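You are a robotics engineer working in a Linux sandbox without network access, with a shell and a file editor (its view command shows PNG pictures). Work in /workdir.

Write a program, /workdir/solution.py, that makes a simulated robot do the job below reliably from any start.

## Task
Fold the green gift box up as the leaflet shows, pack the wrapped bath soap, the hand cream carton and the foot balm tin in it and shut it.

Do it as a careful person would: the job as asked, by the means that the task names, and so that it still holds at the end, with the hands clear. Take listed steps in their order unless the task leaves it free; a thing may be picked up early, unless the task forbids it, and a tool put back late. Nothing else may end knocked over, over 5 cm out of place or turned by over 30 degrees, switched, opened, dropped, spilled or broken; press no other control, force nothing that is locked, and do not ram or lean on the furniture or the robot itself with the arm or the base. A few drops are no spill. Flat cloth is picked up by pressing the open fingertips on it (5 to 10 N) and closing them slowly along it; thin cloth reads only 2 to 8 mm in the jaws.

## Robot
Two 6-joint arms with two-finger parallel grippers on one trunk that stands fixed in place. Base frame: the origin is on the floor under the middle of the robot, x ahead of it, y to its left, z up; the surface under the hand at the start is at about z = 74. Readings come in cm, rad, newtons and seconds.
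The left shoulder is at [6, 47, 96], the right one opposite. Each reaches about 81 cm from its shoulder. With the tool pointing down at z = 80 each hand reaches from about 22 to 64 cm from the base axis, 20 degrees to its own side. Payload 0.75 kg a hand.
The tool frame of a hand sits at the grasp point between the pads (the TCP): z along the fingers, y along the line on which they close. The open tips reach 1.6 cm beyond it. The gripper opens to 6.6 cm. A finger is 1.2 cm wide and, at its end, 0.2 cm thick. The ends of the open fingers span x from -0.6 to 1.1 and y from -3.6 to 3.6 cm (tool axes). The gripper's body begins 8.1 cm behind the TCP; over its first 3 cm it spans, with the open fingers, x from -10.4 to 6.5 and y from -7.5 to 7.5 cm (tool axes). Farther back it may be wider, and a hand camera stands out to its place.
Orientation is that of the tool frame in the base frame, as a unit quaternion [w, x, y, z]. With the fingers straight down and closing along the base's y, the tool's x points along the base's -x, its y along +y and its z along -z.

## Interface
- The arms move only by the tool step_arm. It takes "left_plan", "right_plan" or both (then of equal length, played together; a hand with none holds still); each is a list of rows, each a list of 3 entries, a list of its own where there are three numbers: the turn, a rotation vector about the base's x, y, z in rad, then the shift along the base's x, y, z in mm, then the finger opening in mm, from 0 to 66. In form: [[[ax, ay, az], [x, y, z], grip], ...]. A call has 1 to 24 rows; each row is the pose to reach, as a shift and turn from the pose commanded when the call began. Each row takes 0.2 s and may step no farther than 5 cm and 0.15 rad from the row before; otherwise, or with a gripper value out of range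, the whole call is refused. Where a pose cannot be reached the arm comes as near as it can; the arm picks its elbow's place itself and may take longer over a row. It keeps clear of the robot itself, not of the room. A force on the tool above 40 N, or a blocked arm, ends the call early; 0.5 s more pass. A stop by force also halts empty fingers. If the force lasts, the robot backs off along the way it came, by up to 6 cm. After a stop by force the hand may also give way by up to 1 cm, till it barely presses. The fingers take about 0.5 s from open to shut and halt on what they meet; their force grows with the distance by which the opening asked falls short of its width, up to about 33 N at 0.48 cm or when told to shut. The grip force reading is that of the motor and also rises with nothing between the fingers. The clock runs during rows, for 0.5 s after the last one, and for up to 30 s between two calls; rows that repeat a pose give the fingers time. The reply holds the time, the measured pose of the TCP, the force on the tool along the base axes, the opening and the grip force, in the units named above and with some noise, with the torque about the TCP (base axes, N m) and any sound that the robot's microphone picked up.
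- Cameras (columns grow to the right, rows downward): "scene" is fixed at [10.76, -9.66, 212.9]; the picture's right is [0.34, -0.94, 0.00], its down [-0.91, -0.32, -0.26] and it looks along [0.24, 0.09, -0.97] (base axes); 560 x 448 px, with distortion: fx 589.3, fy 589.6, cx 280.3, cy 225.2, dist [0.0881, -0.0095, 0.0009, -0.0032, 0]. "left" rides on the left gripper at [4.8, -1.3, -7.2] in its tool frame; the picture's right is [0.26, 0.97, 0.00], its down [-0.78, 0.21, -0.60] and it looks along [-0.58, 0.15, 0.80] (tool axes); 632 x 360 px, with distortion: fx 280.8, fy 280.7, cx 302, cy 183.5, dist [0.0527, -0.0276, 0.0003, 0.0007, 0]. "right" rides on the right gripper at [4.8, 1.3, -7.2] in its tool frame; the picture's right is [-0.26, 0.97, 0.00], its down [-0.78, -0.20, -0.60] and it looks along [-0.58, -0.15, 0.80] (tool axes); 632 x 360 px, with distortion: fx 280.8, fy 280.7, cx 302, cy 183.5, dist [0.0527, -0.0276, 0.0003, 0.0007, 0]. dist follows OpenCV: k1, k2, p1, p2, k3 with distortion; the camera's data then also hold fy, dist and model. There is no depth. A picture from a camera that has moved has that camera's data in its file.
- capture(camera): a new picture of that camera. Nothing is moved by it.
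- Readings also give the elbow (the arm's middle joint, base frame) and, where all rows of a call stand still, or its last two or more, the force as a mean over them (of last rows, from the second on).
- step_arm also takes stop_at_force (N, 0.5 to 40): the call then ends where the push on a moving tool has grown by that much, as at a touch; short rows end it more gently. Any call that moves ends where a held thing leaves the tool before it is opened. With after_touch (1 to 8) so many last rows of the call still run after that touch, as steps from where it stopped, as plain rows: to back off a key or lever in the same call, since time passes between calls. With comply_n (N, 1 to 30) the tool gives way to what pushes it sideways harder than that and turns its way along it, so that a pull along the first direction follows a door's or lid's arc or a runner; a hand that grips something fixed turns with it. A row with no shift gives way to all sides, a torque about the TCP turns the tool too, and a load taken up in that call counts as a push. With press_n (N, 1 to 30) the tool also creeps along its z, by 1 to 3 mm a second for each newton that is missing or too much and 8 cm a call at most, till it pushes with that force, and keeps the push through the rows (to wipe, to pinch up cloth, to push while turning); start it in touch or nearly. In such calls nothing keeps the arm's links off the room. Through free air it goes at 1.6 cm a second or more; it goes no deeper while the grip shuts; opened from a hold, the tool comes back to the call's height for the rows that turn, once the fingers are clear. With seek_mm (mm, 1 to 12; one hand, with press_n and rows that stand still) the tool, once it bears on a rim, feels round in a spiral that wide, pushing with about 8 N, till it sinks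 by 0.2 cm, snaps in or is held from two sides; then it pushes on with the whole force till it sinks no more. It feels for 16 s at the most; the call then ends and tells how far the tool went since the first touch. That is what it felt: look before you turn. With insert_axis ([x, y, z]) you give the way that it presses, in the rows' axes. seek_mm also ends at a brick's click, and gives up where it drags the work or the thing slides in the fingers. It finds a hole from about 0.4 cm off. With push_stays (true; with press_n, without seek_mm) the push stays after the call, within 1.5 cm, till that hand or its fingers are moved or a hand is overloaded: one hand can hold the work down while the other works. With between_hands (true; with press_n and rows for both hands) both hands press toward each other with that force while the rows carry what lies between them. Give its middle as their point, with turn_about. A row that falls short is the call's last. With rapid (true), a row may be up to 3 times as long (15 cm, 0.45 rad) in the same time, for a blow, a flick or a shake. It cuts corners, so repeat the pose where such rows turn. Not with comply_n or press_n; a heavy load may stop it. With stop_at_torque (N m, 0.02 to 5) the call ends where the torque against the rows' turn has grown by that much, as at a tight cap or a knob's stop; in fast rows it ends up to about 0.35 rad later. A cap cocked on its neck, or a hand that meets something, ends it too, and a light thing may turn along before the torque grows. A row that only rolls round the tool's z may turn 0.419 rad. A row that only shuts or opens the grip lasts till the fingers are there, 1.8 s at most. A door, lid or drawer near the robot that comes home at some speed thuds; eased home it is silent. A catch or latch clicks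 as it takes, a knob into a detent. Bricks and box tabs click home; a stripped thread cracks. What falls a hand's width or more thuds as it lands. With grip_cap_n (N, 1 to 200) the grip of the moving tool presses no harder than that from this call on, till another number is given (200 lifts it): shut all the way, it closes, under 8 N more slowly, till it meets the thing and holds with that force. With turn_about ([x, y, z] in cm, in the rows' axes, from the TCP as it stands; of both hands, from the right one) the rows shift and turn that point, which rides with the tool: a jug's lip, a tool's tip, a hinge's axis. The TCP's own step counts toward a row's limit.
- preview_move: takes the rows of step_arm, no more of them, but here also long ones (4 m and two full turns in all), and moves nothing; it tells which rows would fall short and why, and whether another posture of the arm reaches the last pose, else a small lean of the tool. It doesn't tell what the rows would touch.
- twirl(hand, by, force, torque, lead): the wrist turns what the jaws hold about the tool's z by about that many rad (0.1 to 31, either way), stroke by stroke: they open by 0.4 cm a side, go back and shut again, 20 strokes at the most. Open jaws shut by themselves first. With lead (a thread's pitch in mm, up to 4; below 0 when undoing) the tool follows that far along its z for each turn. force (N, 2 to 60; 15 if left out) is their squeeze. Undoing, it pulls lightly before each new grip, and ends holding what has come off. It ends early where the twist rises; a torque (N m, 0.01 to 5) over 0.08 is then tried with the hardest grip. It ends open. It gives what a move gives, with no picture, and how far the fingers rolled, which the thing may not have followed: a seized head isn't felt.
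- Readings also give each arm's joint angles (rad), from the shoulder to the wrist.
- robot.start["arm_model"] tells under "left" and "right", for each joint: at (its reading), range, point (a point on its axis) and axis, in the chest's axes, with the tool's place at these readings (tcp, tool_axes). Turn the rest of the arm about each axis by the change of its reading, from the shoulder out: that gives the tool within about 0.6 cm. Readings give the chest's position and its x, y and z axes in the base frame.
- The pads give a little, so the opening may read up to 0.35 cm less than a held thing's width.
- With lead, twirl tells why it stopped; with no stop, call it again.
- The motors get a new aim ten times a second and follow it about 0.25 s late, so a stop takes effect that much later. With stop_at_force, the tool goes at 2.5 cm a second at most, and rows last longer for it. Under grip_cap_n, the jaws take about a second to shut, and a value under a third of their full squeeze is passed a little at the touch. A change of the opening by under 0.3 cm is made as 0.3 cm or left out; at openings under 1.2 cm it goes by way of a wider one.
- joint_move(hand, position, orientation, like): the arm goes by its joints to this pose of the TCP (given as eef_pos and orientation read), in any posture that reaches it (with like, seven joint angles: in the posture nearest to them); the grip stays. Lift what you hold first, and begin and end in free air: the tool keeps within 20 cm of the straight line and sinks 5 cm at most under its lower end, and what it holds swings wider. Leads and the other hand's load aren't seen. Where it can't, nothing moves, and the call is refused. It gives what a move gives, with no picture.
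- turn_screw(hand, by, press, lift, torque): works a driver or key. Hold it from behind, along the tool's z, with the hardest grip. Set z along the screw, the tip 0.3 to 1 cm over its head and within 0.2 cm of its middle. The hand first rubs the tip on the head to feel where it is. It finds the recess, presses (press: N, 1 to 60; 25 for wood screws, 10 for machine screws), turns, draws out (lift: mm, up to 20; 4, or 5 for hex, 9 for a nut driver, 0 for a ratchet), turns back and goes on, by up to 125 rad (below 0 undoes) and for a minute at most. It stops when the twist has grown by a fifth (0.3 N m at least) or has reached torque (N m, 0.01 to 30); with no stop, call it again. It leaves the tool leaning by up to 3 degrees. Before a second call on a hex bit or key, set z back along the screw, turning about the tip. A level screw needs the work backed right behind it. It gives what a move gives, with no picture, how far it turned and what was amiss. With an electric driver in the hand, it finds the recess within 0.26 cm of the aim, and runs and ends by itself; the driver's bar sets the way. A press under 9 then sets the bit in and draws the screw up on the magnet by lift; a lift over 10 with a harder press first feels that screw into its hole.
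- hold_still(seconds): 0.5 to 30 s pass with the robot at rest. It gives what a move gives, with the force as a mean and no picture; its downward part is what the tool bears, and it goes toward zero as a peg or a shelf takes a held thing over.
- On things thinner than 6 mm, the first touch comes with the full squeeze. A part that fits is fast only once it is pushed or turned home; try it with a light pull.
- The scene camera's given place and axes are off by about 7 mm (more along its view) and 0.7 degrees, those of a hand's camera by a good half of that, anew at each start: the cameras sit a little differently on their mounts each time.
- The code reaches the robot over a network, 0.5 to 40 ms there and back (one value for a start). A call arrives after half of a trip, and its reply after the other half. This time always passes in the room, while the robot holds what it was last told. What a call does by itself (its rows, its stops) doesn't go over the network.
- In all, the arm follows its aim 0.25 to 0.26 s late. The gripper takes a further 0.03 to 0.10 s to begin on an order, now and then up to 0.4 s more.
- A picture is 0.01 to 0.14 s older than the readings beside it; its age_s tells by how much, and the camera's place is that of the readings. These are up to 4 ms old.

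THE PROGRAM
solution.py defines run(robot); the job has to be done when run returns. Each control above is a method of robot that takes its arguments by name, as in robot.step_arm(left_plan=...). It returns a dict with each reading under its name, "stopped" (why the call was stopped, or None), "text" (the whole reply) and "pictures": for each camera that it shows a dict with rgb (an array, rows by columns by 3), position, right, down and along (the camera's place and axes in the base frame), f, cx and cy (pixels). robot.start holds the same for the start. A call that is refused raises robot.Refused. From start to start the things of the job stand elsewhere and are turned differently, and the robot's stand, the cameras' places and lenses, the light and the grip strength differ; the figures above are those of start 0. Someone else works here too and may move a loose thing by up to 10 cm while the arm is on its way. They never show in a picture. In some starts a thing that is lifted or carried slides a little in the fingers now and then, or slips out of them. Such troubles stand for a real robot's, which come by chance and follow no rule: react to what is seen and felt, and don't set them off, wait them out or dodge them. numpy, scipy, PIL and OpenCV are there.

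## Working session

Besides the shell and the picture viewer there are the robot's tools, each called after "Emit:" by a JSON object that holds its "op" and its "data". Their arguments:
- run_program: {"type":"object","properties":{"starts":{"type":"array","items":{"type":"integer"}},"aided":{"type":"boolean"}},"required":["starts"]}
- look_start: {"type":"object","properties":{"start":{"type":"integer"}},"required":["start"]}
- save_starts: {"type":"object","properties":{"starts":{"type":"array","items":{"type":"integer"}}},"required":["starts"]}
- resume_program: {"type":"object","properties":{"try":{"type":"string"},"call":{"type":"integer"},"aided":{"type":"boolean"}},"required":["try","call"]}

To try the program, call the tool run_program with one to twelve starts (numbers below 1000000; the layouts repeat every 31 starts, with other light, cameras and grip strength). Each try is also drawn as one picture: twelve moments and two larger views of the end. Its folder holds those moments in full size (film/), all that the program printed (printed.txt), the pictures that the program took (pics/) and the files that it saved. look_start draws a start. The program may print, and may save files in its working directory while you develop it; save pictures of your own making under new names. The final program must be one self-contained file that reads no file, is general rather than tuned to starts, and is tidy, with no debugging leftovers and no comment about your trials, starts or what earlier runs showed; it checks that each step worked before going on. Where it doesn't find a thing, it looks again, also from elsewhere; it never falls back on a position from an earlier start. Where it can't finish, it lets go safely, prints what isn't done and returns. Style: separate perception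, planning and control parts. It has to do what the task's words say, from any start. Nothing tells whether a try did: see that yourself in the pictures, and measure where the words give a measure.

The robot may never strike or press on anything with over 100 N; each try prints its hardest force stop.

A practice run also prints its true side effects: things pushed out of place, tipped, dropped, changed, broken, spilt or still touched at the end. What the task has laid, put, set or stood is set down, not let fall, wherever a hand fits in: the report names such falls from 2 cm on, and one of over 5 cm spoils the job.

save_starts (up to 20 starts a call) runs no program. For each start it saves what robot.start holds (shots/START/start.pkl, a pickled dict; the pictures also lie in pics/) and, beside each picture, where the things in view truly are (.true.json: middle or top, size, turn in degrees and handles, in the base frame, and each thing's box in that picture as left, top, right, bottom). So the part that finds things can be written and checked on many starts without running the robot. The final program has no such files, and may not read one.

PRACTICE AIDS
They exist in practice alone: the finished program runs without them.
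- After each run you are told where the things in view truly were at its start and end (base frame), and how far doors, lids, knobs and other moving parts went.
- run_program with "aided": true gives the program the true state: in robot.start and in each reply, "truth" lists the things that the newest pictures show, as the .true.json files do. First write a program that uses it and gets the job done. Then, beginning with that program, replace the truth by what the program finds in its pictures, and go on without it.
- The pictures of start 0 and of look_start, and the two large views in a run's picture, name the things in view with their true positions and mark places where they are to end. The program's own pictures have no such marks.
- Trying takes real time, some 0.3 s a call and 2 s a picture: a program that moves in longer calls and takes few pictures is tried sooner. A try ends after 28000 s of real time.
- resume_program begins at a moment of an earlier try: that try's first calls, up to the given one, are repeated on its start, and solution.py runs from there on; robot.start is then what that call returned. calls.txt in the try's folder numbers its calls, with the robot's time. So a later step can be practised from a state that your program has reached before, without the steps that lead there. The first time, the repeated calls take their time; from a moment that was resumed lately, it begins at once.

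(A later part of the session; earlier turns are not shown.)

View /workdir/tmp/scenes0.png

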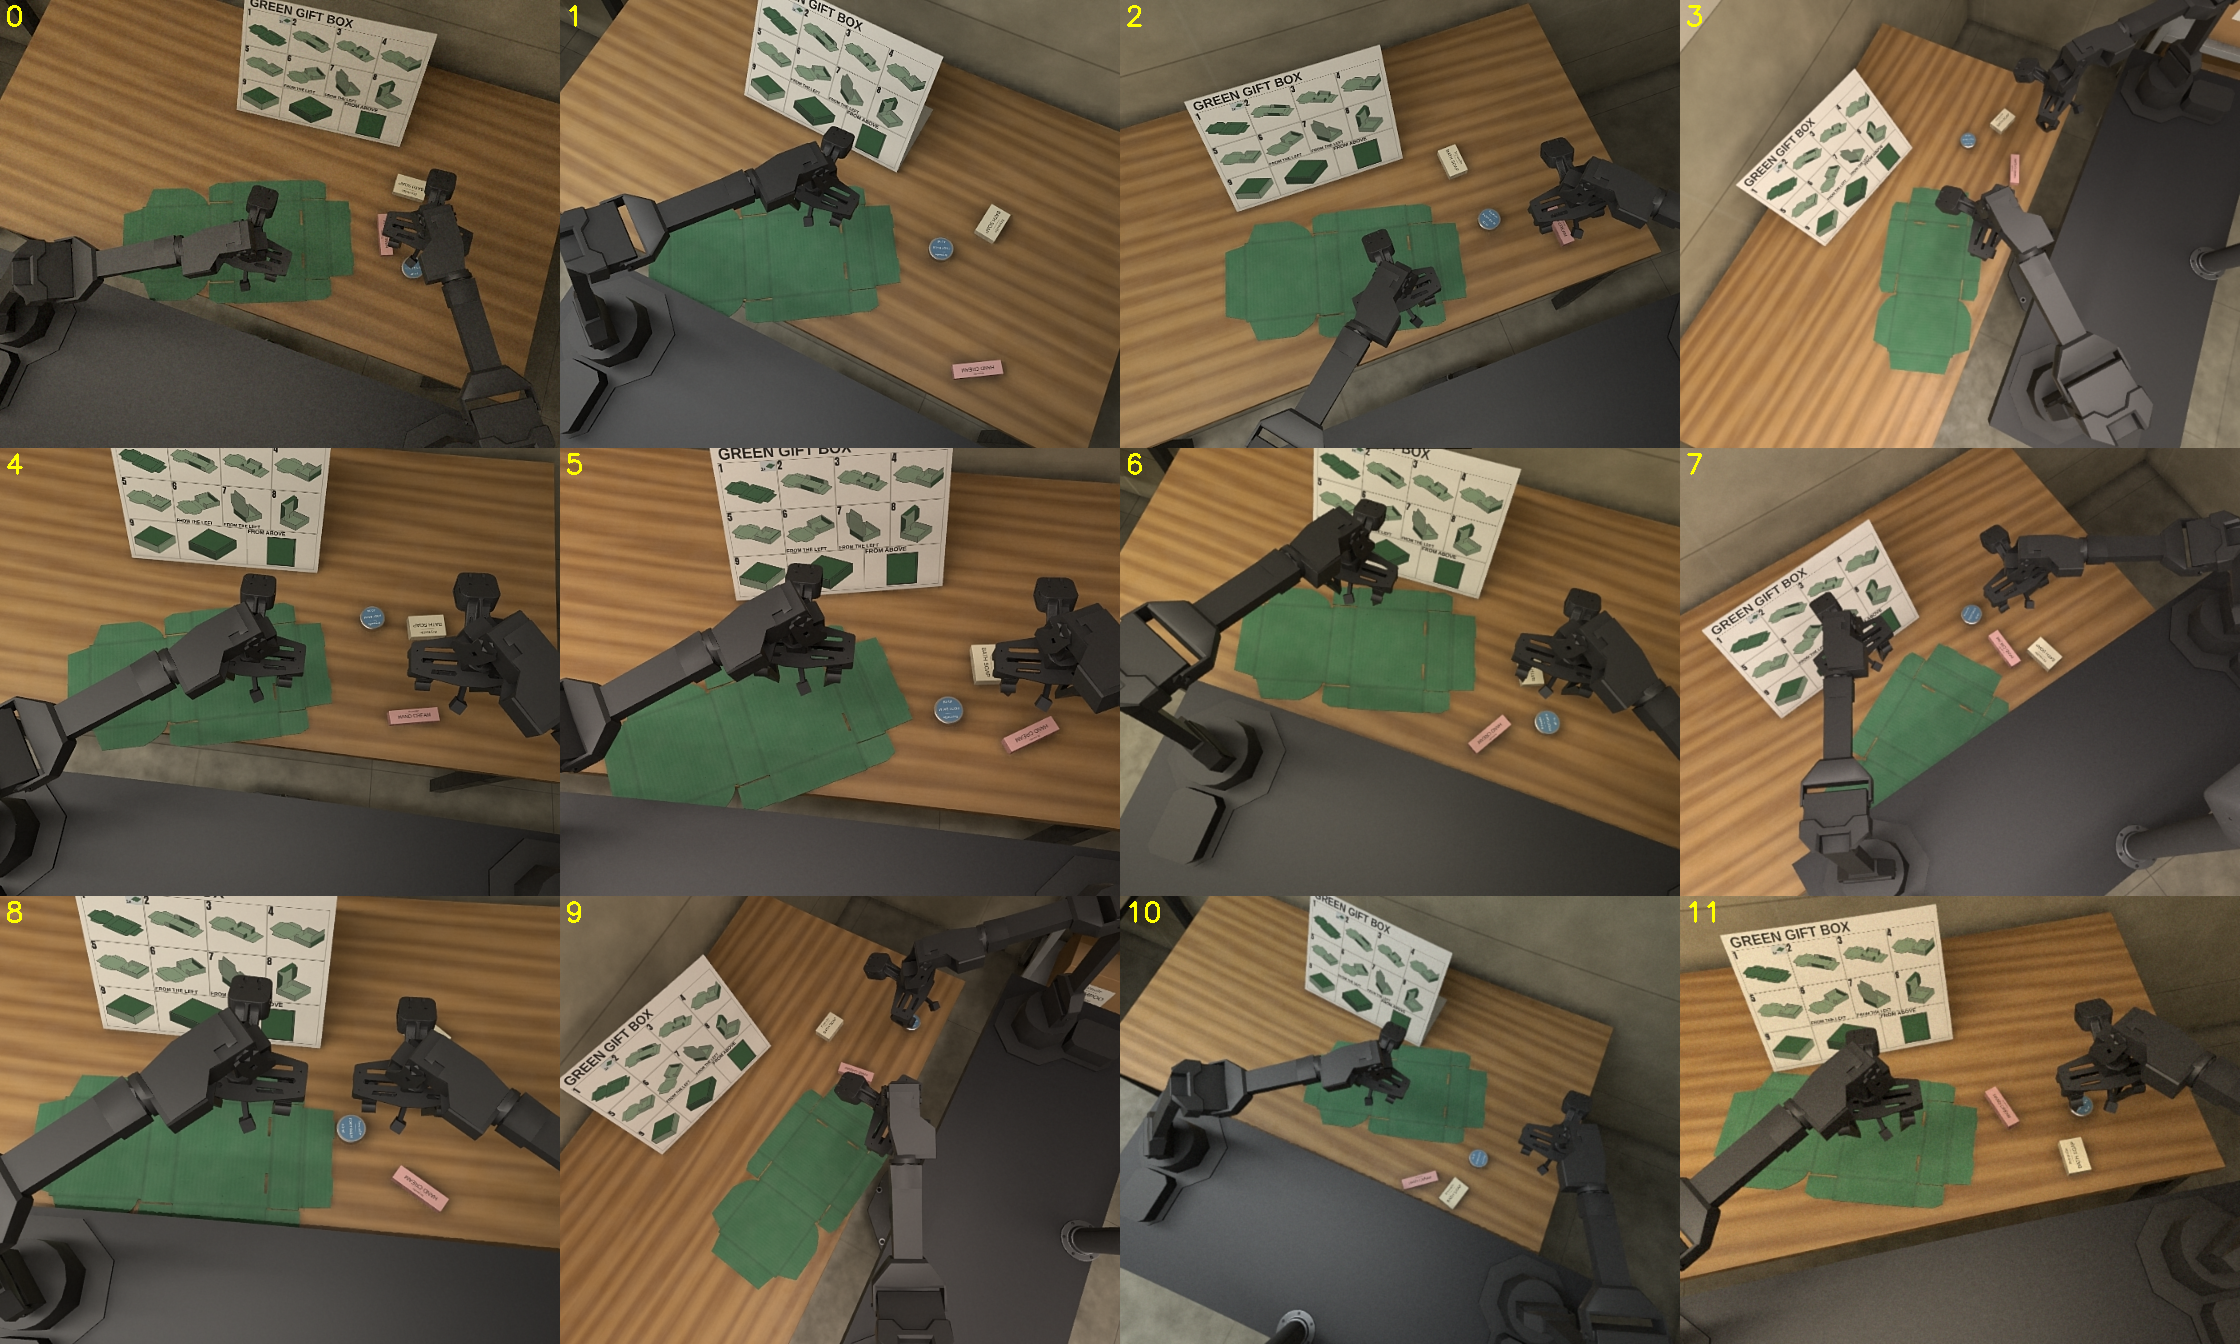

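View /workdir/tmp/scenes1.png

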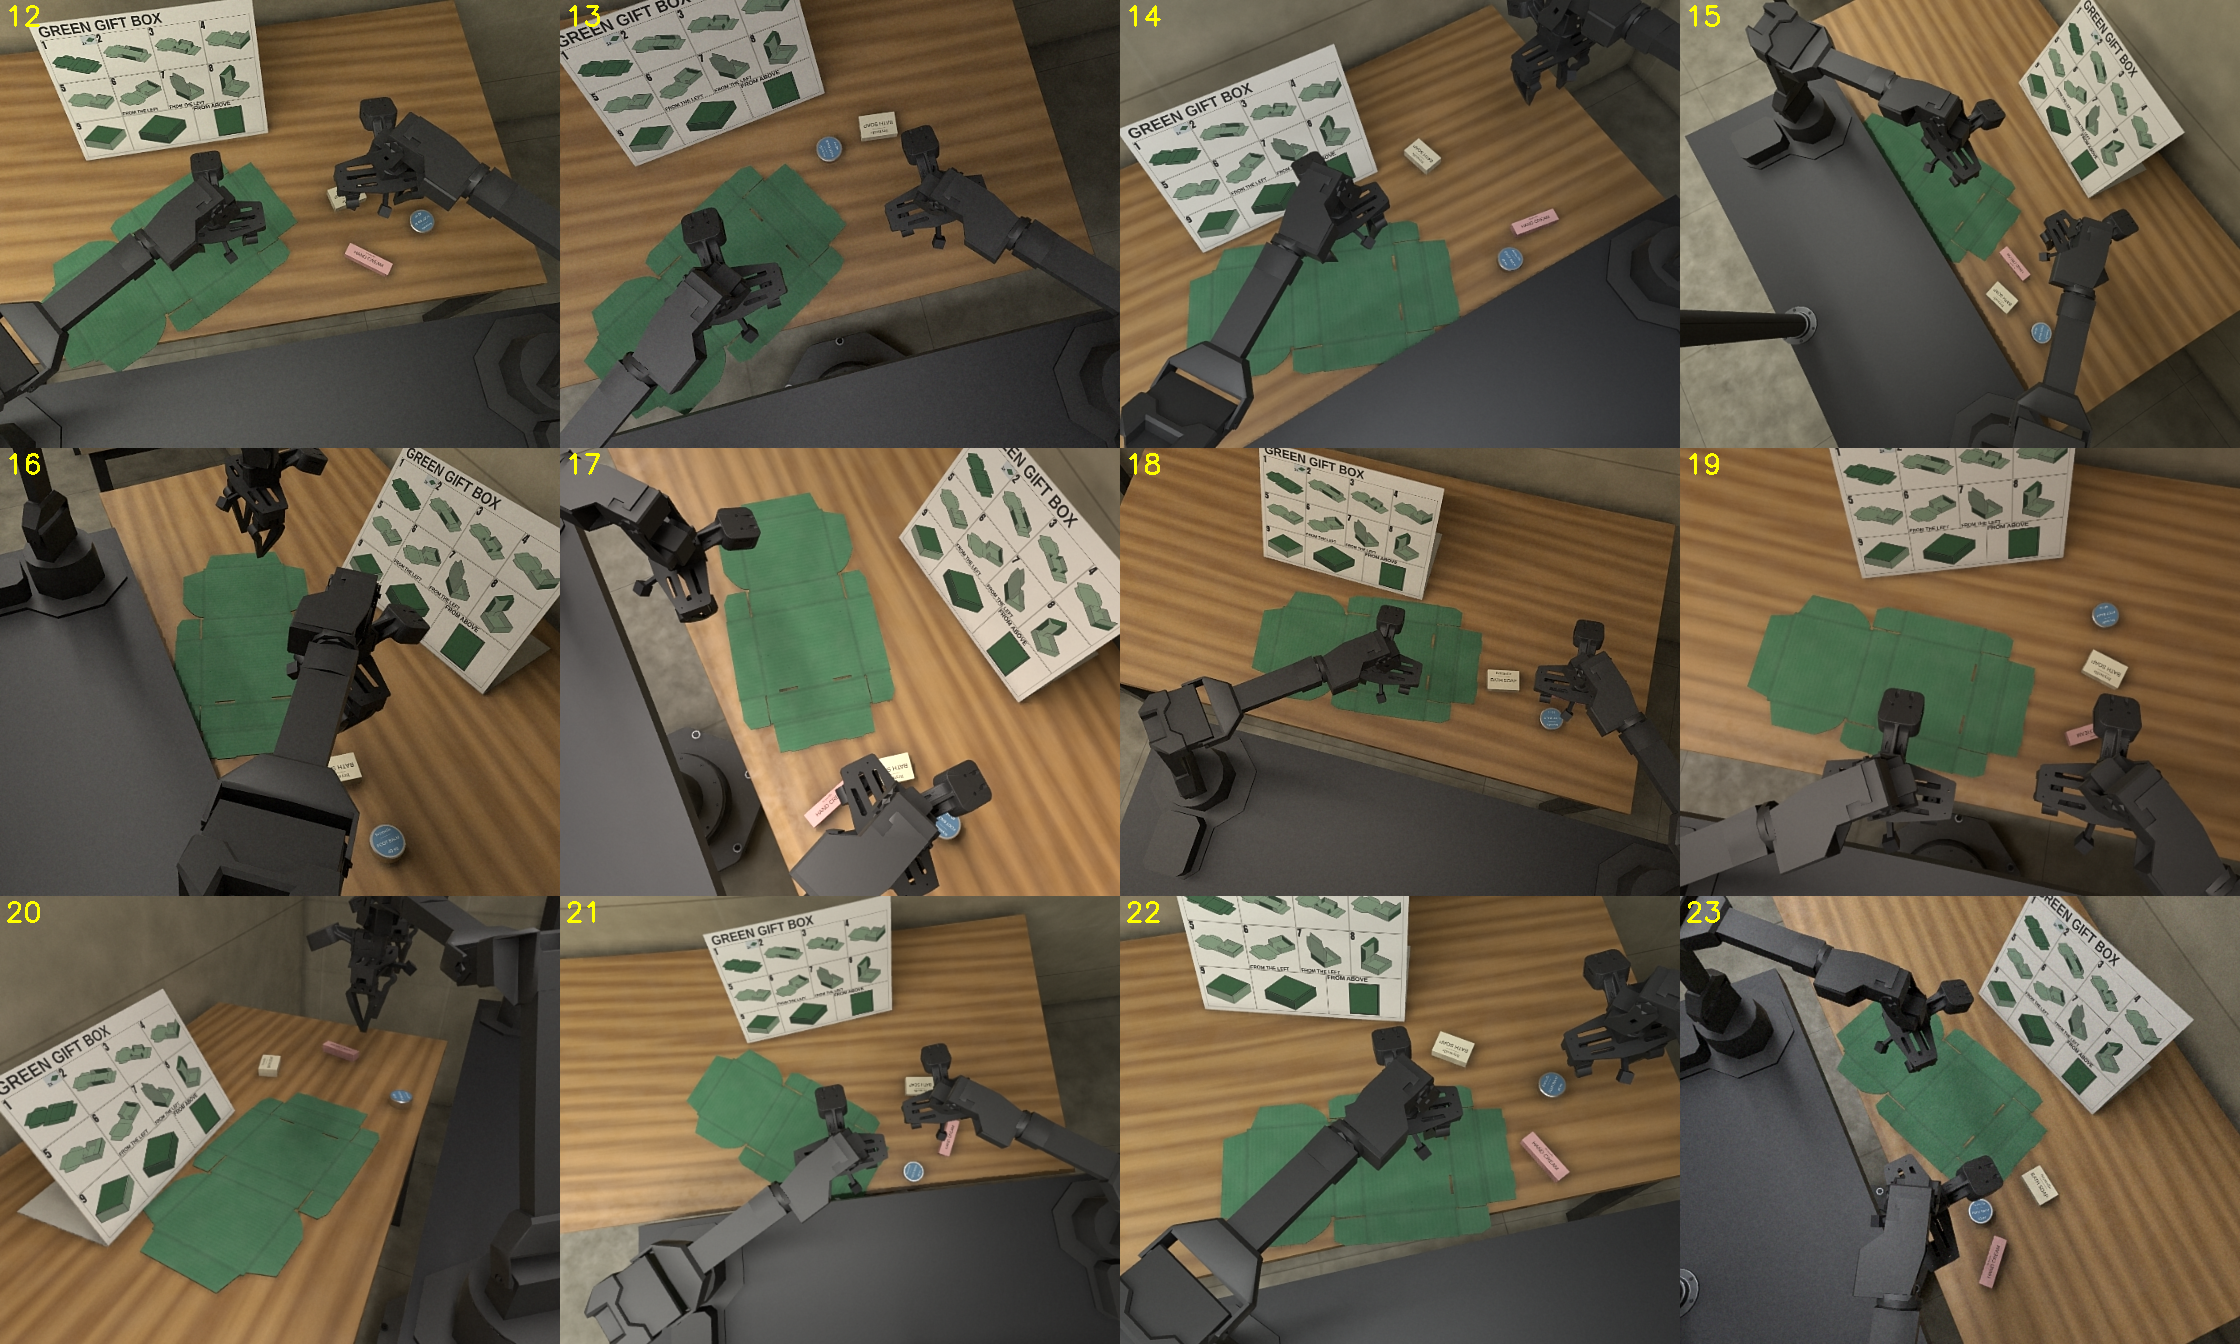

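View /workdir/tmp/scenes2.png

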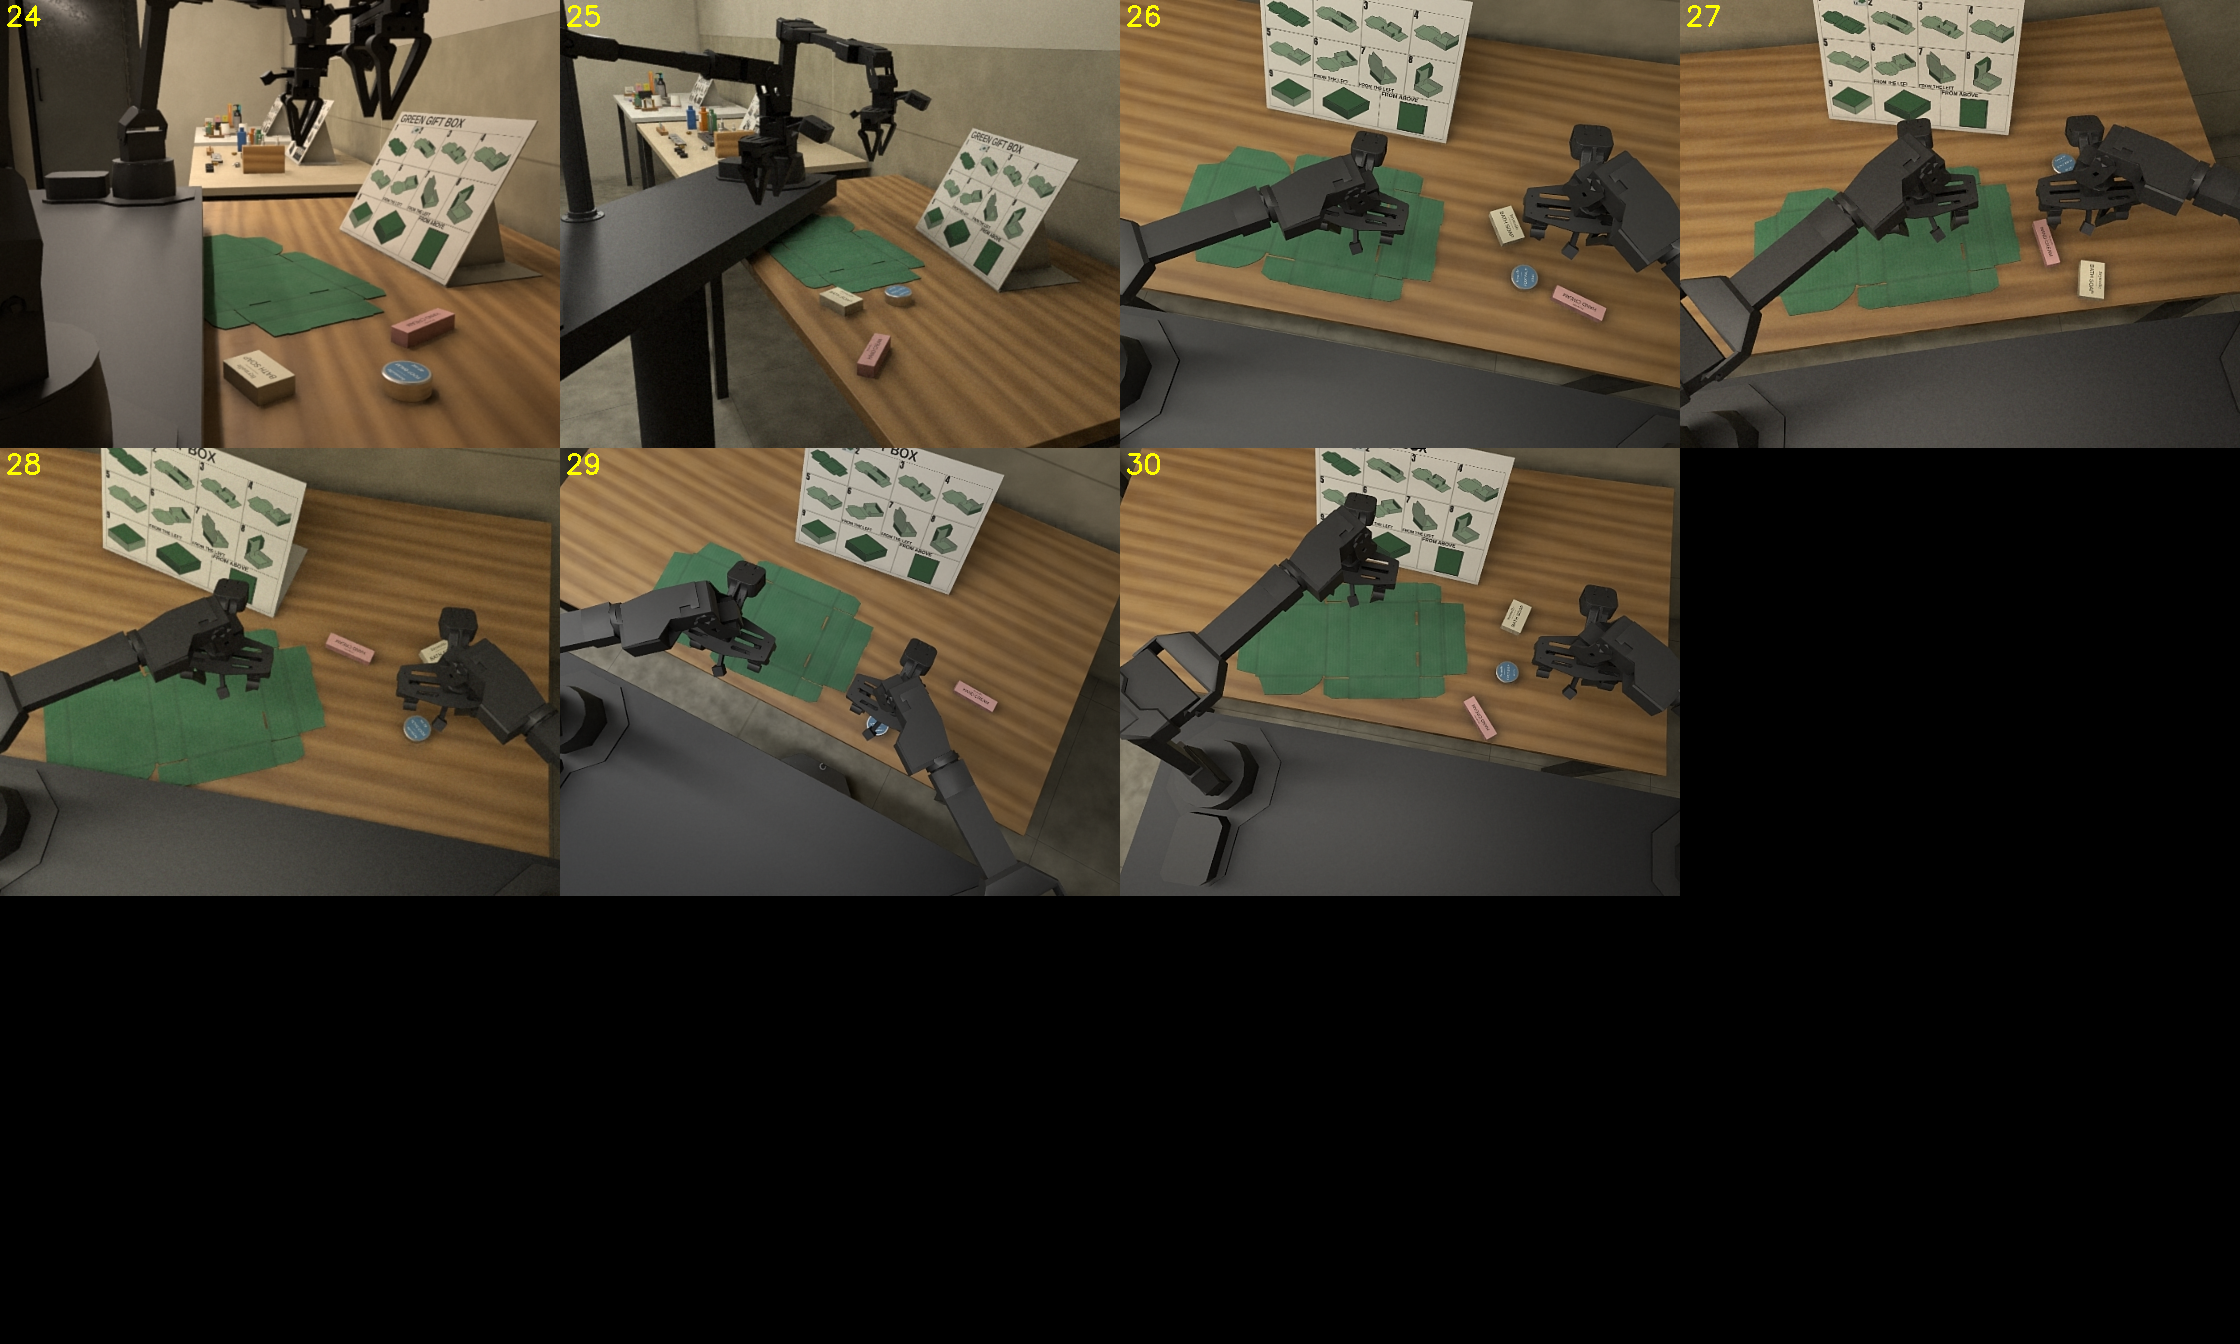

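```bash
cd /workdir; cat > tmp/a.py <<'E'
import json,pickle,numpy as np,cv2
from collections import defaultdict
D=defaultdict(list)
for i in range(31):
    T={}
    for c in ['scene','left','right']:
        for t in json.load(open(f'shots/{i}/pics/000_{c}.true.json'))['things']: T[t['name']]=t
    b=T['green gift box']; c=np.array(b['centre'])
    # refine yaw from pivots
    a=np.radians(b['yaw'])
    if 'green gift box lid' in T and 'green gift box inner wall' in T:
        d=np.array(T['green gift box lid']['centre'])-np.array(T['green gift box inner wall']['centre']); a=np.arctan2(d[1],d[0])-np.pi/2
    R=np.array([[np.cos(a),-np.sin(a),0],[np.sin(a),np.cos(a),0],[0,0,1]])
    for n,t in T.items():
        if n=='leaflet': print(i,t, R.T@(np.array(t['centre'])-c))
        if 'pivot' in t:
            D[n].append(np.r_[R.T@(np.array(t['centre'])-c),R.T@(np.array(t['pivot'])-c),R.T@np.array(t['axis']),t['shut_open'],t['now'], (R.T@(np.array(t['handles'][0])-c) if 'handles' in t else [0,0,0])])
        if n.endswith('inside'): D[n].append(np.r_[R.T@(np.array(t['top'])-c)])
np.set_printoptions(precision=2,suppress=True,linewidth=200)
for n,v in D.items(): print(n[15:].ljust(18),len(v),np.mean(v,0), np.std(v,0).max().round(2))
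for i in range(31):
    s=pickle.load(open(f'shots/{i}/start.pkl','rb'))
    print(i,s['left_eef_pos'],s['right_eef_pos'],s['pictures']['scene']['position'],s['pictures']['scene']['f'],s['pictures']['left']['f'],s['pictures']['right']['f'],s['pictures']['left']['rgb'].shape,s['pictures']['scene']['rgb'].shape,s['arm_model']['left']['point'][1], s['chest position'])
E
python3 tmp/a.py
```

```text
6 {'name': 'leaflet', 'centre': [67.7, 31.5, 87.3], 'size': [42.0, 19.3, 26.5], 'yaw': -88.0, 'tilt': 0, 'foot_top_z': [74.0, 100.5], 'box': [449, 224, 610, 289]} [27.91279235 -2.28386149 13.2       ]
7 {'name': 'leaflet', 'centre': [60.9, 27.7, 87.3], 'size': [42.0, 19.3, 26.5], 'yaw': -86.0, 'tilt': 0, 'foot_top_z': [74.0, 100.5], 'box': [449, 90, 638, 317]} [33.53614809 -7.30046375 13.2       ]
8 {'name': 'leaflet', 'centre': [62.9, 27.7, 87.3], 'size': [42.0, 19.3, 26.5], 'yaw': -91.0, 'tilt': 0, 'foot_top_z': [74.0, 100.5], 'box': [427, 125, 638, 374]} [31.94814588  3.68727197 13.2       ]
25 {'name': 'leaflet', 'centre': [66.1, 36.0, 87.3], 'size': [42.0, 19.3, 26.5], 'yaw': -53.0, 'tilt': 0, 'foot_top_z': [74.0, 100.5], 'box': [575, 245, 639, 308]} [ 32.28429812 -13.58764493  13.2       ]
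inside             31 [0.   0.18 0.2 ] 0.05
left side          30 [-12.31   0.01   0.    -9.65   0.01   0.    -0.     1.     0.    90.     0.     0.     0.     0.     0.  ] 0.06
left back ear      28 [-12.3   11.26   0.   -12.38   8.32   0.     1.     0.     0.    90.     0.     0.   -11.25  13.52   0.  ] 0.06
inner wall         30 [ -0.   -17.25   0.    -0.   -14.63   0.    -1.    -0.     0.    90.     0.     0.    -0.01 -19.06   0.  ] 0.05
wall top           30 [  0.   -14.32   0.    -0.   -13.96   0.    -1.    -0.     0.    90.     0.     0.     0.     0.     0.  ] 0.05
left front ear     31 [-12.3  -11.25   0.   -12.38  -8.32   0.    -1.    -0.     0.    90.     0.     0.   -11.25 -13.51   0.  ] 0.06
back wall          31 [-0.   11.32  0.   -0.    8.66  0.    1.    0.    0.   90.    0.    0.    0.    0.    0.  ] 0.05
front wall         30 [  0.   -11.33   0.    -0.    -8.66   0.    -1.    -0.     0.    90.     0.     0.     0.     0.     0.  ] 0.05
left lid wing      18 [-11.24  22.48   0.01  -9.18  22.15   0.    -0.     1.     0.    90.     0.     0.   -12.89  23.72   0.01] 0.08
lid                21 [-0.   22.13  0.   -0.01 13.97  0.    1.    0.    0.   90.    0.    0.    0.    0.    0.  ] 0.04
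right side         29 [12.31  0.    0.    9.66 -0.    0.    0.   -1.    0.   90.    0.    0.    0.    0.    0.  ] 0.05
right front ear    23 [ 12.3  -11.25   0.    12.36  -8.32   0.    -1.    -0.     0.    90.     0.     0.    11.86 -13.52   0.  ] 0.05
right back ear     26 [12.3  11.27  0.   12.37  8.33  0.    1.    0.    0.   90.    0.    0.   11.87 13.52  0.  ] 0.05
right lid wing     7 [11.22 22.49  0.    9.14 22.16  0.    0.   -1.    0.   90.    0.    0.   12.88 23.73  0.  ] 0.05
lid flap           1 [ 0.05 32.56  0.   -0.01 30.28  0.    1.    0.    0.   90.    0.    0.   -0.03 34.04  0.  ] 0.0
0 [28.69, 3.21, 104.71] [42.59, -26.15, 101.97] [ 10.76  -9.66 212.9 ] 589.3 280.8 280.8 (360, 632, 3) (448, 560, 3) [6.0, 47.0, 0.0] [0.0, -0.0, 96.01]
1 [40.41, 20.52, 98.88] [35.69, -67.96, 105.1] [  8.52  -0.59 201.42] 589.3 280.8 280.8 (360, 632, 3) (448, 560, 3) [6.0, 47.0, 0.0] [0.01, 0.01, 96.01]
2 [32.5, 13.86, 99.22] [36.67, -19.96, 102.56] [ 12.39  21.57 209.48] 589.3 280.8 280.8 (360, 632, 3) (448, 560, 3) [6.0, 47.0, 0.0] [-0.0, -0.01, 95.99]
3 [34.99, 22.84, 107.09] [32.87, -12.88, 103.1] [ 32.45  42.69 182.1 ] 356.1 280.8 280.8 (360, 632, 3) (448, 560, 3) [6.0, 47.0, 0.0] [0.01, 0.01, 96.01]
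4 [34.67, 6.33, 101.82] [35.13, -22.65, 107.41] [ 12.47  -1.01 178.57] 506.8 280.8 280.8 (360, 632, 3) (448, 560, 3) [6.0, 47.0, 0.0] [-0.02, -0.01, 96.02]
5 [35.25, 1.04, 99.44] [36.48, -33.23, 98.89] [  1.88  -8.77 179.29] 589.3 280.8 280.8 (360, 632, 3) (448, 560, 3) [6.0, 47.0, 0.0] [-0.01, -0.0, 96.0]
6 [40.72, 32.24, 97.48] [34.84, -4.22, 98.75] [  6.12  11.75 174.96] 462.3 280.8 280.8 (360, 632, 3) (448, 560, 3) [6.0, 47.0, 0.0] [0.0, 0.03, 96.0]
7 [38.86, 26.46, 102.42] [34.11, -8.51, 99.8] [ -4.64  33.32 210.96] 589.3 280.8 280.8 (360, 632, 3) (448, 560, 3) [6.0, 47.0, 0.0] [0.0, 0.0, 96.01]
8 [30.92, 17.29, 107.24] [34.78, -5.06, 97.57] [  6.76   9.78 180.6 ] 589.3 280.8 280.8 (360, 632, 3) (448, 560, 3) [6.0, 47.0, 0.0] [-0.02, 0.0, 96.0]
9 [28.81, 2.37, 103.43] [36.54, -27.36, 97.52] [ 28.49  24.85 179.33] 393.1 280.8 280.8 (360, 632, 3) (448, 560, 3) [6.0, 47.0, 0.0] [0.0, 0.01, 95.99]
10 [34.97, 4.93, 101.44] [36.42, -36.03, 100.37] [  9.41 -12.07 184.09] 386.0 280.8 280.8 (360, 632, 3) (448, 560, 3) [6.0, 47.0, 0.0] [-0.01, -0.02, 95.99]
11 [34.94, 4.39, 99.1] [31.59, -31.79, 101.17] [  0.15  -1.33 174.66] 493.9 280.8 280.8 (360, 632, 3) (448, 560, 3) [6.0, 47.0, 0.0] [0.0, -0.01, 96.01]
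12 [34.87, 5.35, 96.56] [36.05, -21.07, 103.41] [  6.56  -1.21 180.73] 504.6 280.8 280.8 (360, 632, 3) (448, 560, 3) [6.0, 47.0, 0.0] [-0.0, -0.01, 96.01]
13 [33.48, 11.39, 104.82] [39.95, -20.88, 96.84] [ 26.56  -2.05 185.11] 554.4 280.8 280.8 (360, 632, 3) (448, 560, 3) [6.0, 47.0, 0.0] [0.01, 0.02, 95.97]
14 [35.2, 2.67, 98.11] [42.16, -40.02, 103.12] [  2.95   9.91 175.9 ] 496.3 280.8 280.8 (360, 632, 3) (448, 560, 3) [6.0, 47.0, 0.0] [-0.01, 0.01, 96.0]
15 [27.91, 7.68, 106.98] [36.64, -19.96, 102.69] [ 13.72 -20.76 182.76] 389.2 280.8 280.8 (360, 632, 3) (448, 560, 3) [6.0, 47.0, 0.0] [0.01, 0.01, 95.99]
16 [35.82, 21.56, 102.09] [33.73, -10.25, 97.8] [ 11.43 -47.76 156.49] 551.5 280.8 280.8 (360, 632, 3) (448, 560, 3) [6.0, 47.0, 0.0] [-0.02, 0.0, 95.99]
17 [34.12, 9.2, 102.48] [42.21, -31.81, 105.25] [ 37.48 -31.83 173.55] 533.5 280.8 280.8 (360, 632, 3) (448, 560, 3) [6.0, 47.0, 0.0] [0.01, -0.01, 96.0]
18 [32.26, 14.43, 99.29] [36.27, -20.68, 103.23] [  3.1    2.11 213.3 ] 589.3 280.8 280.8 (360, 632, 3) (448, 560, 3) [6.0, 47.0, 0.0] [0.01, 0.01, 95.99]
19 [27.83, 7.93, 106.54] [32.07, -14.85, 106.04] [ 31.14  -0.17 176.2 ] 524.6 280.8 280.8 (360, 632, 3) (448, 560, 3) [6.0, 47.0, 0.0] [-0.01, -0.01, 95.99]
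20 [34.09, 9.34, 103.47] [35.64, -21.77, 103.27] [ 18.15  86.84 136.78] 479.4 280.8 280.8 (360, 632, 3) (448, 560, 3) [6.0, 47.0, 0.0] [-0.01, -0.0, 95.98]
21 [26.37, 12.03, 107.28] [34.01, -9.05, 98.65] [ 22.6   11.69 179.57] 384.4 280.8 280.8 (360, 632, 3) (448, 560, 3) [6.0, 47.0, 0.0] [-0.01, 0.0, 96.0]
22 [32.83, 13.01, 98.71] [37.21, -18.87, 99.99] [  8.25  17.52 172.94] 526.8 280.8 280.8 (360, 632, 3) (448, 560, 3) [6.0, 47.0, 0.0] [-0.0, 0.01, 96.01]
23 [36.93, 19.48, 100.06] [26.96, -10.28, 105.63] [ 30.29 -18.91 174.87] 443.6 280.8 280.8 (360, 632, 3) (448, 560, 3) [6.0, 47.0, 0.0] [-0.02, 0.0, 95.99]
24 [33.15, 12.35, 99.17] [36.02, -21.19, 104.74] [ 19.01 -78.02 106.24] 589.3 280.8 280.8 (360, 632, 3) (448, 560, 3) [6.0, 47.0, 0.0] [-0.01, 0.02, 96.0]
25 [41.56, 24.75, 98.91] [33.21, -11.87, 97.78] [  80.3  -100.11  123.76] 589.3 280.8 280.8 (360, 632, 3) (448, 560, 3) [6.0, 47.0, 0.0] [0.01, 0.01, 96.0]
26 [33.72, 10.36, 98.57] [35.86, -21.38, 104.8] [  5.18  -2.14 176.44] 515.0 280.8 280.8 (360, 632, 3) (448, 560, 3) [6.0, 47.0, 0.0] [-0.01, -0.01, 96.01]
27 [33.74, 10.3, 101.74] [32.45, -13.89, 99.71] [  3.04   8.49 172.72] 495.6 280.8 280.8 (360, 632, 3) (448, 560, 3) [6.0, 47.0, 0.0] [-0.0, 0.0, 96.01]
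28 [33.42, 11.58, 98.48] [35.35, -22.24, 98.09] [  5.97  -1.79 180.11] 539.4 280.8 280.8 (360, 632, 3) (448, 560, 3) [6.0, 47.0, 0.0] [0.02, -0.0, 96.0]
29 [30.99, 17.2, 105.59] [33.64, -10.43, 100.22] [ 19.45  -7.77 179.79] 439.0 280.8 280.8 (360, 632, 3) (448, 560, 3) [6.0, 47.0, 0.0] [0.01, -0.01, 95.99]
30 [40.38, 26.26, 103.94] [32.71, -13.3, 101.65] [  6.82  11.51 176.47] 449.9 280.8 280.8 (360, 632, 3) (448, 560, 3) [6.0, 47.0, 0.0] [-0.0, 0.02, 95.99]
```

```bash
cd /workdir; cat > solution.py <<'E'
import numpy as np, os, cv2, time
from scipy.spatial.transform import Rotation as Rot
def Rq(q): return Rot.from_quat([q[1],q[2],q[3],q[0]]).as_matrix()
DOWN=np.diag([-1.,1,-1])
class A:
    def __init__(s,robot):
        s.r=robot; s.last=robot.start
        s.p={h:np.array(s.last[h+'_eef_pos'],float) for h in('left','right')}
        s.R={h:Rq(s.last[h+'_orientation']) for h in('left','right')}
        s.g={'left':66,'right':66}
    def go(s,h,p,R,g=None,**kw):
        p=np.array(p,float); g=s.g[h] if g is None else g
        d=p-s.p[h]; w=Rot.from_matrix(R@s.R[h].T).as_rotvec()
        n=int(max(np.linalg.norm(d)/3,np.linalg.norm(w)/0.14))+1
        rows=[[list(w*(i+1)/n),list(d*10*(i+1)/n),g] for i in range(n)]
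        rows+=[rows[-1]]*2
        s.last=s.r.step_arm(**{h+'_plan':rows},**kw)
        s.p[h]=p; s.R[h]=R; s.g[h]=g
        print(h,p,'->',s.last[h+'_eef_pos'],np.degrees(Rot.from_matrix(Rq(s.last[h+'_orientation'])@R.T).as_rotvec()).round(1),s.last[h+'_wrist_force'],s.last['stopped'],list(s.last.get('pictures',{})))
def run(robot):
    print(os.getcwd(), os.listdir('.'))
    a=A(robot)
    a.go('right',[35,-40,102],DOWN)
    for p,t in [((42,12,103),45),((52,18,103),50),((52,5,103),50),((54,18,94),50),((54,5,94),50)]:
        a.go('left',p,Rot.from_euler('y',-t,degrees=True).as_matrix()@DOWN)
        c=robot.capture(camera='left')
    print(a.last['text']); print(c.keys()); print(c['text'])
    print(robot.preview_move(left_plan=[[[0,0,0],[500,0,0],66]]))
    a.go('left',(40,4,100),DOWN)
    a.go('left',(40,4,100),Rot.from_euler('y',20,degrees=True).as_matrix()@DOWN,0)
    c=robot.capture(camera='left')
    a.go('left',(35,50,100),DOWN,66)
    c=robot.capture(camera='scene')
E
```

```text
(no output)
```

Emit:
{"op": "run_program", "data": {"starts": [0], "aided": true}}

```text
start 0: the program ran to its end; ended at 20 s after 17 calls; force stops 0; side effects: none; picture: runs/004_start0/film.png
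truly, at the start (base frame, cm): green gift box middle [40.7, 4.2, 74.1], turned 21.0 degrees; wrapped bath soap middle [64.0, -24.0, 75.1], turned 92.0 degrees; green gift box inside top [40.6, 4.4, 74.3], turned 21.0 degrees; hand cream carton middle [50.7, -21.6, 75.1], turned 21.0 degrees; foot balm tin middle [45.2, -30.0, 75.1], turned -66.0 degrees; green gift box left side middle [29.2, -0.2, 74.1], turned to 0.0 degrees (shut 90.0, open 0.0); green gift box left back ear middle [25.2, 10.3, 74.1], turned to 0.0 degrees (shut 90.0, open 0.0); green gift box inner wall middle [46.9, -11.9, 74.1], turned to -0.0 degrees (shut 90.0, open 0.0); green gift box wall top middle [45.8, -9.1, 74.1], turned to -0.0 degrees (shut 90.0, open 0.0); green gift box left front ear middle [33.3, -10.7, 74.1], turned to -0.0 degrees (shut 90.0, open 0.0); green gift box back wall middle [36.6, 14.8, 74.1], turned to -0.0 degrees (shut 90.0, open 0.0); green gift box front wall middle [44.8, -6.3, 74.1], turned to -0.0 degrees (shut 90.0, open 0.0); green gift box left lid wing middle [22.1, 21.1, 74.1], turned to 0.0 degrees (shut 90.0, open 0.0); green gift box lid middle [32.7, 24.9, 74.1], turned to -0.0 degrees (shut 90.0, open 0.0); green gift box right side middle [52.2, 8.7, 74.1], turned to 0.0 degrees (shut 90.0, open 0.0); green gift box right front ear middle [56.2, -1.8, 74.1], turned to -0.0 degrees (shut 90.0, open 0.0)
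truly, at the end (base frame, cm): green gift box middle [40.7, 4.2, 74.1], turned 21.0 degrees; wrapped bath soap middle [64.0, -24.0, 75.1], turned 92.0 degrees; green gift box inside top [40.6, 4.4, 74.3], turned 21.0 degrees; hand cream carton middle [50.7, -21.6, 75.1], turned 21.0 degrees; foot balm tin middle [45.2, -30.0, 75.1], turned -66.0 degrees; green gift box lid flap middle [29.0, 34.5, 74.1], turned to 0.0 degrees (shut 90.0, open 0.0); green gift box right lid wing middle [43.1, 29.2, 74.1], turned to 0.0 degrees (shut 90.0, open 0.0); green gift box lid middle [32.7, 24.9, 74.1], turned to -0.0 degrees (shut 90.0, open 0.0); green gift box left front ear middle [33.3, -10.7, 74.1], turned to -0.0 degrees (shut 90.0, open 0.0); green gift box left lid wing middle [22.1, 21.1, 74.1], turned to 0.0 degrees (shut 90.0, open 0.0); green gift box inner wall middle [46.9, -11.9, 74.1], turned to -0.0 degrees (shut 90.0, open 0.0); green gift box right back ear middle [48.1, 19.2, 74.1], turned to 0.0 degrees (shut 90.0, open 0.0); green gift box wall top middle [45.8, -9.1, 74.1], turned to -0.0 degrees (shut 90.0, open 0.0); green gift box back wall middle [36.6, 14.8, 74.1], turned to -0.0 degrees (shut 90.0, open 0.0)
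truly, parts that move: green gift box left side turns from 90 (shut) to 0 (open) degrees: 0 at the start, 0 to 0 on the way, 0 at the end; green gift box left back ear turns from 90 (shut) to 0 (open) degrees: 0 at the start, 0 to 0 on the way, 0 at the end; green gift box inner wall turns from 90 (shut) to 0 (open) degrees: -0 at the start, -0 to -0 on the way, -0 at the end; green gift box wall top turns from 90 (shut) to 0 (open) degrees: -0 at the start, -0 to -0 on the way, -0 at the end; green gift box left front ear turns from 90 (shut) to 0 (open) degrees: -0 at the start, -0 to -0 on the way, -0 at the end; green gift box back wall turns from 90 (shut) to 0 (open) degrees: -0 at the start, -0 to -0 on the way, -0 at the end; green gift box front wall turns from 90 (shut) to 0 (open) degrees: -0 at the start, -0 to -0 on the way, -0 at the end; green gift box left lid wing turns from 90 (shut) to 0 (open) degrees: 0 at the start, 0 to 0 on the way, 0 at the end
0.93, 0.0], 'pivot': [49.7, 7.7, 74.1], 'now': 0.0, 'shut_open': [90.0, 0.0]}, {'name': 'green gift box right front ear', 'centre': [56.2, -1.8, 74.1], 'handles': [[56.6, -4.1, 74.1]], 'moves': 'turns', 'axis': [-0.93, -0.36, 0.0], 'pivot': [55.2, 0.9, 74.1], 'now': -0.0, 'shut_open': [90.0, 0.0]}, {'name': 'green gift box right back ear', 'centre': [48.1, 19.2, 74.1], 'handles': [[46.9, 21.1, 74.1]], 'moves': 'turns', 'axis': [0.93, 0.36, 0.0], 'pivot': [49.2, 16.4, 74.1], 'now': 0.0, 'shut_open': [90.0, 0.0]}, {'name': 'green gift box front wall', 'centre': [44.8, -6.3, 74.1], 'moves': 'turns', 'axis': [-0.93, -0.36, 0.0], 'pivot': [43.8, -3.9, 74.1], 'now': -0.0, 'shut_open': [90.0, 0.0]}, {'name': 'green gift box wall top', 'centre': [45.8, -9.1, 74.1], 'moves': 'turns', 'axis': [-0.93, -0.36, 0.0], 'pivot':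 [45.7, -8.8, 74.1], 'now': -0.0, 'shut_open': [90.0, 0.0]}, {'name': 'green gift box inner wall', 'centre': [46.9, -11.9, 74.1], 'handles': [[47.6, -13.6, 74.1]], 'moves': 'turns', 'axis': [-0.93, -0.36, 0.0], 'pivot': [46.0, -9.4, 74.1], 'now': -0.0, 'shut_open': [90.0, 0.0]}, {'name': 'green gift box back wall', 'centre': [36.6, 14.8, 74.1], 'moves': 'turns', 'axis': [0.93, 0.36, 0.0], 'pivot': [37.6, 12.3, 74.1], 'now': -0.0, 'shut_open': [90.0, 0.0]}, {'name': 'leaflet', 'centre': [81.4, 3.2, 87.3], 'size': [42.0, 19.3, 26.5], 'yaw': -85.0, 'tilt': 0, 'foot_top_z': [74.0, 100.5]}, {'name': 'green gift box left side', 'centre': [29.2, -0.2, 74.1], 'moves': 'turns', 'axis': [-0.36, 0.93, 0.0], 'pivot': [31.7, 0.7, 74.1], 'now': 0.0, 'shut_open': [90.0, 0.0]}, {'name': 'green gift box right lid wing', 'centre': [43.1, 29.2, 74.1], 'handles': [[44.2, 31.0, 74.1]], 'moves': 'turns', 'axis': [0.36, -0.93, 0.0], 'pivot': [41.3, 28.2, 74.1], 'now': 0.0, 'shut_open': [90.0, 0.0]}, {'name': 'green gift box left front ear', 'centre': [33.3, -10.7, 74.1], 'handles': [[35.1, -12.4, 74.1]], 'moves': 'turns', 'axis': [-0.93, -0.36, 0.0], 'pivot': [32.1, -8.0, 74.1], 'now': -0.0, 'shut_open': [90.0, 0.0]}, {'name': 'green gift box lid', 'centre': [32.7, 24.9, 74.1], 'moves': 'turns', 'axis': [0.93, 0.36, 0.0], 'pivot': [35.7, 17.2, 74.1], 'now': -0.0, 'shut_open': [90.0, 0.0]}], 'pictures': {}}
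left [ 40.   4. 100.] -> [39.74, 4.02, 100.06] [-0.1  0.2 -0.1] [-5.7, 7.2, -2.3] None []
left [ 40.   4. 100.] -> [39.8, 3.91, 99.26] [  0.2 -15.2  -0. ] [3.8, -4.6, 1.1] None []
left [ 35.  50. 100.] -> [34.9, 50.1, 100.6] [ -1.5 -14.9   0.1] [2.8, -1.2, 1.6] None []
```

```bash
cd /workdir; ls -R runs/004_start0; cut -c1-600 runs/004_start0/printed.txt; cat runs/004_start0/calls.txt | cut -c1-200
```

```text
runs/004_start0:
calls.txt
film
film.png
pics
printed.txt
solution.py

runs/004_start0/film:
00_0s.png
01_0s.png
02_6s.png
03_6s.png
04_12s.png
05_12s.png
06_20s.png
07_20s.png
08_20s.png
09_20s.png
10_20s.png
11_20s.png

runs/004_start0/pics:
000_left.json
000_left.png
000_right.json
000_right.png
000_scene.json
000_scene.png
003_left.json
003_left.png
006_left.json
006_left.png
008_left.json
008_left.png
010_left.json
010_left.png
013_left.json
013_left.png
017_left.json
017_left.png
020_scene.json
020_scene.png
/workdir/runs/004_start0 ['.link', 'solution.py', 'printed.txt', 'pics']
right [ 35. -40. 102.] -> [35.15, -39.85, 102.29] [0.3 0.2 0. ] [4.7, 1.4, 1.1] None []
left [ 42.  12. 103.] -> [41.91, 11.79, 102.63] [ 0.6  0.8 -1.1] [3.0, -4.6, 0.5] None []
left [ 52.  18. 103.] -> [51.66, 18.3, 102.92] [-0.2  0.7 -0.7] [-4.3, 3.0, -0.5] None []
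left [ 52.   5. 103.] -> [51.89, 5.37, 102.77] [ 0.1  0.4 -0.8] [-5.0, 5.6, -1.1] None []
left [54. 18. 94.] -> [53.75, 18.01, 93.19] [ 0.5  0.9 -1.3] [4.1, -3.4, -1.8] None []
left [54.  5. 94.] -> [53.66, 5.47, 93.71] [ 0.1  0.5 -1. ] [-5.6, 6.4, 0.1] None []
t: 11.9
left_eef_pos: [53.66, 5.47, 93.71]
left_orientation: [0.419, 0.008, 0.908, -0.003]
left_wrist_force: [-5.6, 6.4, 0.1]
left_mean force: [-4.27, 5.12, 0.17]
left_moment: [-0.03, -0.05, -0.02]
left_finger_gap: 6.59
left_grasp_force: 0.1
left_joint angles: [0.904, 0.696, 0.0, 1.164, -0.883, 0.873, 1.339]
left_elbow: [20.71, 28.31, 115.21]
right_eef_pos: [35.08, -39.89, 102.24]
right_orientation: [-0.003, 0.001, 1.0, 0.003]
right_wrist_force: [1.7, 1.0, 0.3]
right_mean force: [2.82, 0.84, 0.43]
right_moment: [0.0, -0.01, -0.06]
right_finger_gap: 6.59
right_grasp_force: 0.1
right_joint angles: [0.236, -0.185, 0.0, 1.902, 0.005, 1.428, 0.236]
right_elbow: [6.29, -46.9, 126.6]
left joints allow a turn about the tool's z of: [4.363, -1.745]
chest position: [0.0, -0.0, 96.01]
chest axes: [[1.0, 0.0, 0.0], [0.0, 1.0, 0.0], [0.0, 0.0, 1.0]]
dict_keys(['stopped', 'text', 'taken', 'truth', 'pictures'])
taken
{'stopped': None, 'text': 'left hand would fall short: row 1 (row 1: the arm is stretched; short by 40.0 cm and 0.0 rad; no clear posture reaches the last pose from here)', 'left hand would fall short': 'row 1 (row 1: the arm is stretched; short by 40.0 cm and 0.0 rad; no clear posture reaches the last pose from here)', 'truth': [{'name': 'green gift box', 'centre': [40.7, 4.2, 74.1], 'size': [19.3, 17.3, 0.3], 'yaw': 21.0, 'tilt': 0, 'foot_top_z': [74.0, 74.3]}, {'name': 'wrapped bath soap', 'centre': [64.0, -24.0, 75.1], 'size': [7.5, 4.8, 2.2], 'yaw': 92.0, 'tilt': 0, 'foot_top_z': [74.0, 7
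left [ 40.   4. 100.] -> [39.74, 4.02, 100.06] [-0.1  0.2 -0.1] [-5.7, 7.2, -2.3] None []
left [ 40.   4. 100.] -> [39.8, 3.91, 99.26] [  0.2 -15.2  -0. ] [3.8, -4.6, 1.1] None []
left [ 35.  50. 100.] -> [34.9, 50.1, 100.6] [ -1.5 -14.9   0.1] [2.8, -1.2, 1.6] None []
1 2.1 s step_arm
2 4.2 s step_arm
3 4.2 s capture
4 6.0 s step_arm
5 6.0 s capture
6 7.9 s step_arm
7 7.9 s capture
8 10.0 s step_arm
9 10.0 s capture
10 11.9 s step_arm
11 11.9 s capture
12 11.9 s preview_move
13 14.2 s step_arm
14 15.6 s step_arm
15 15.7 s capture
16 19.9 s step_arm
17 19.9 s capture
```

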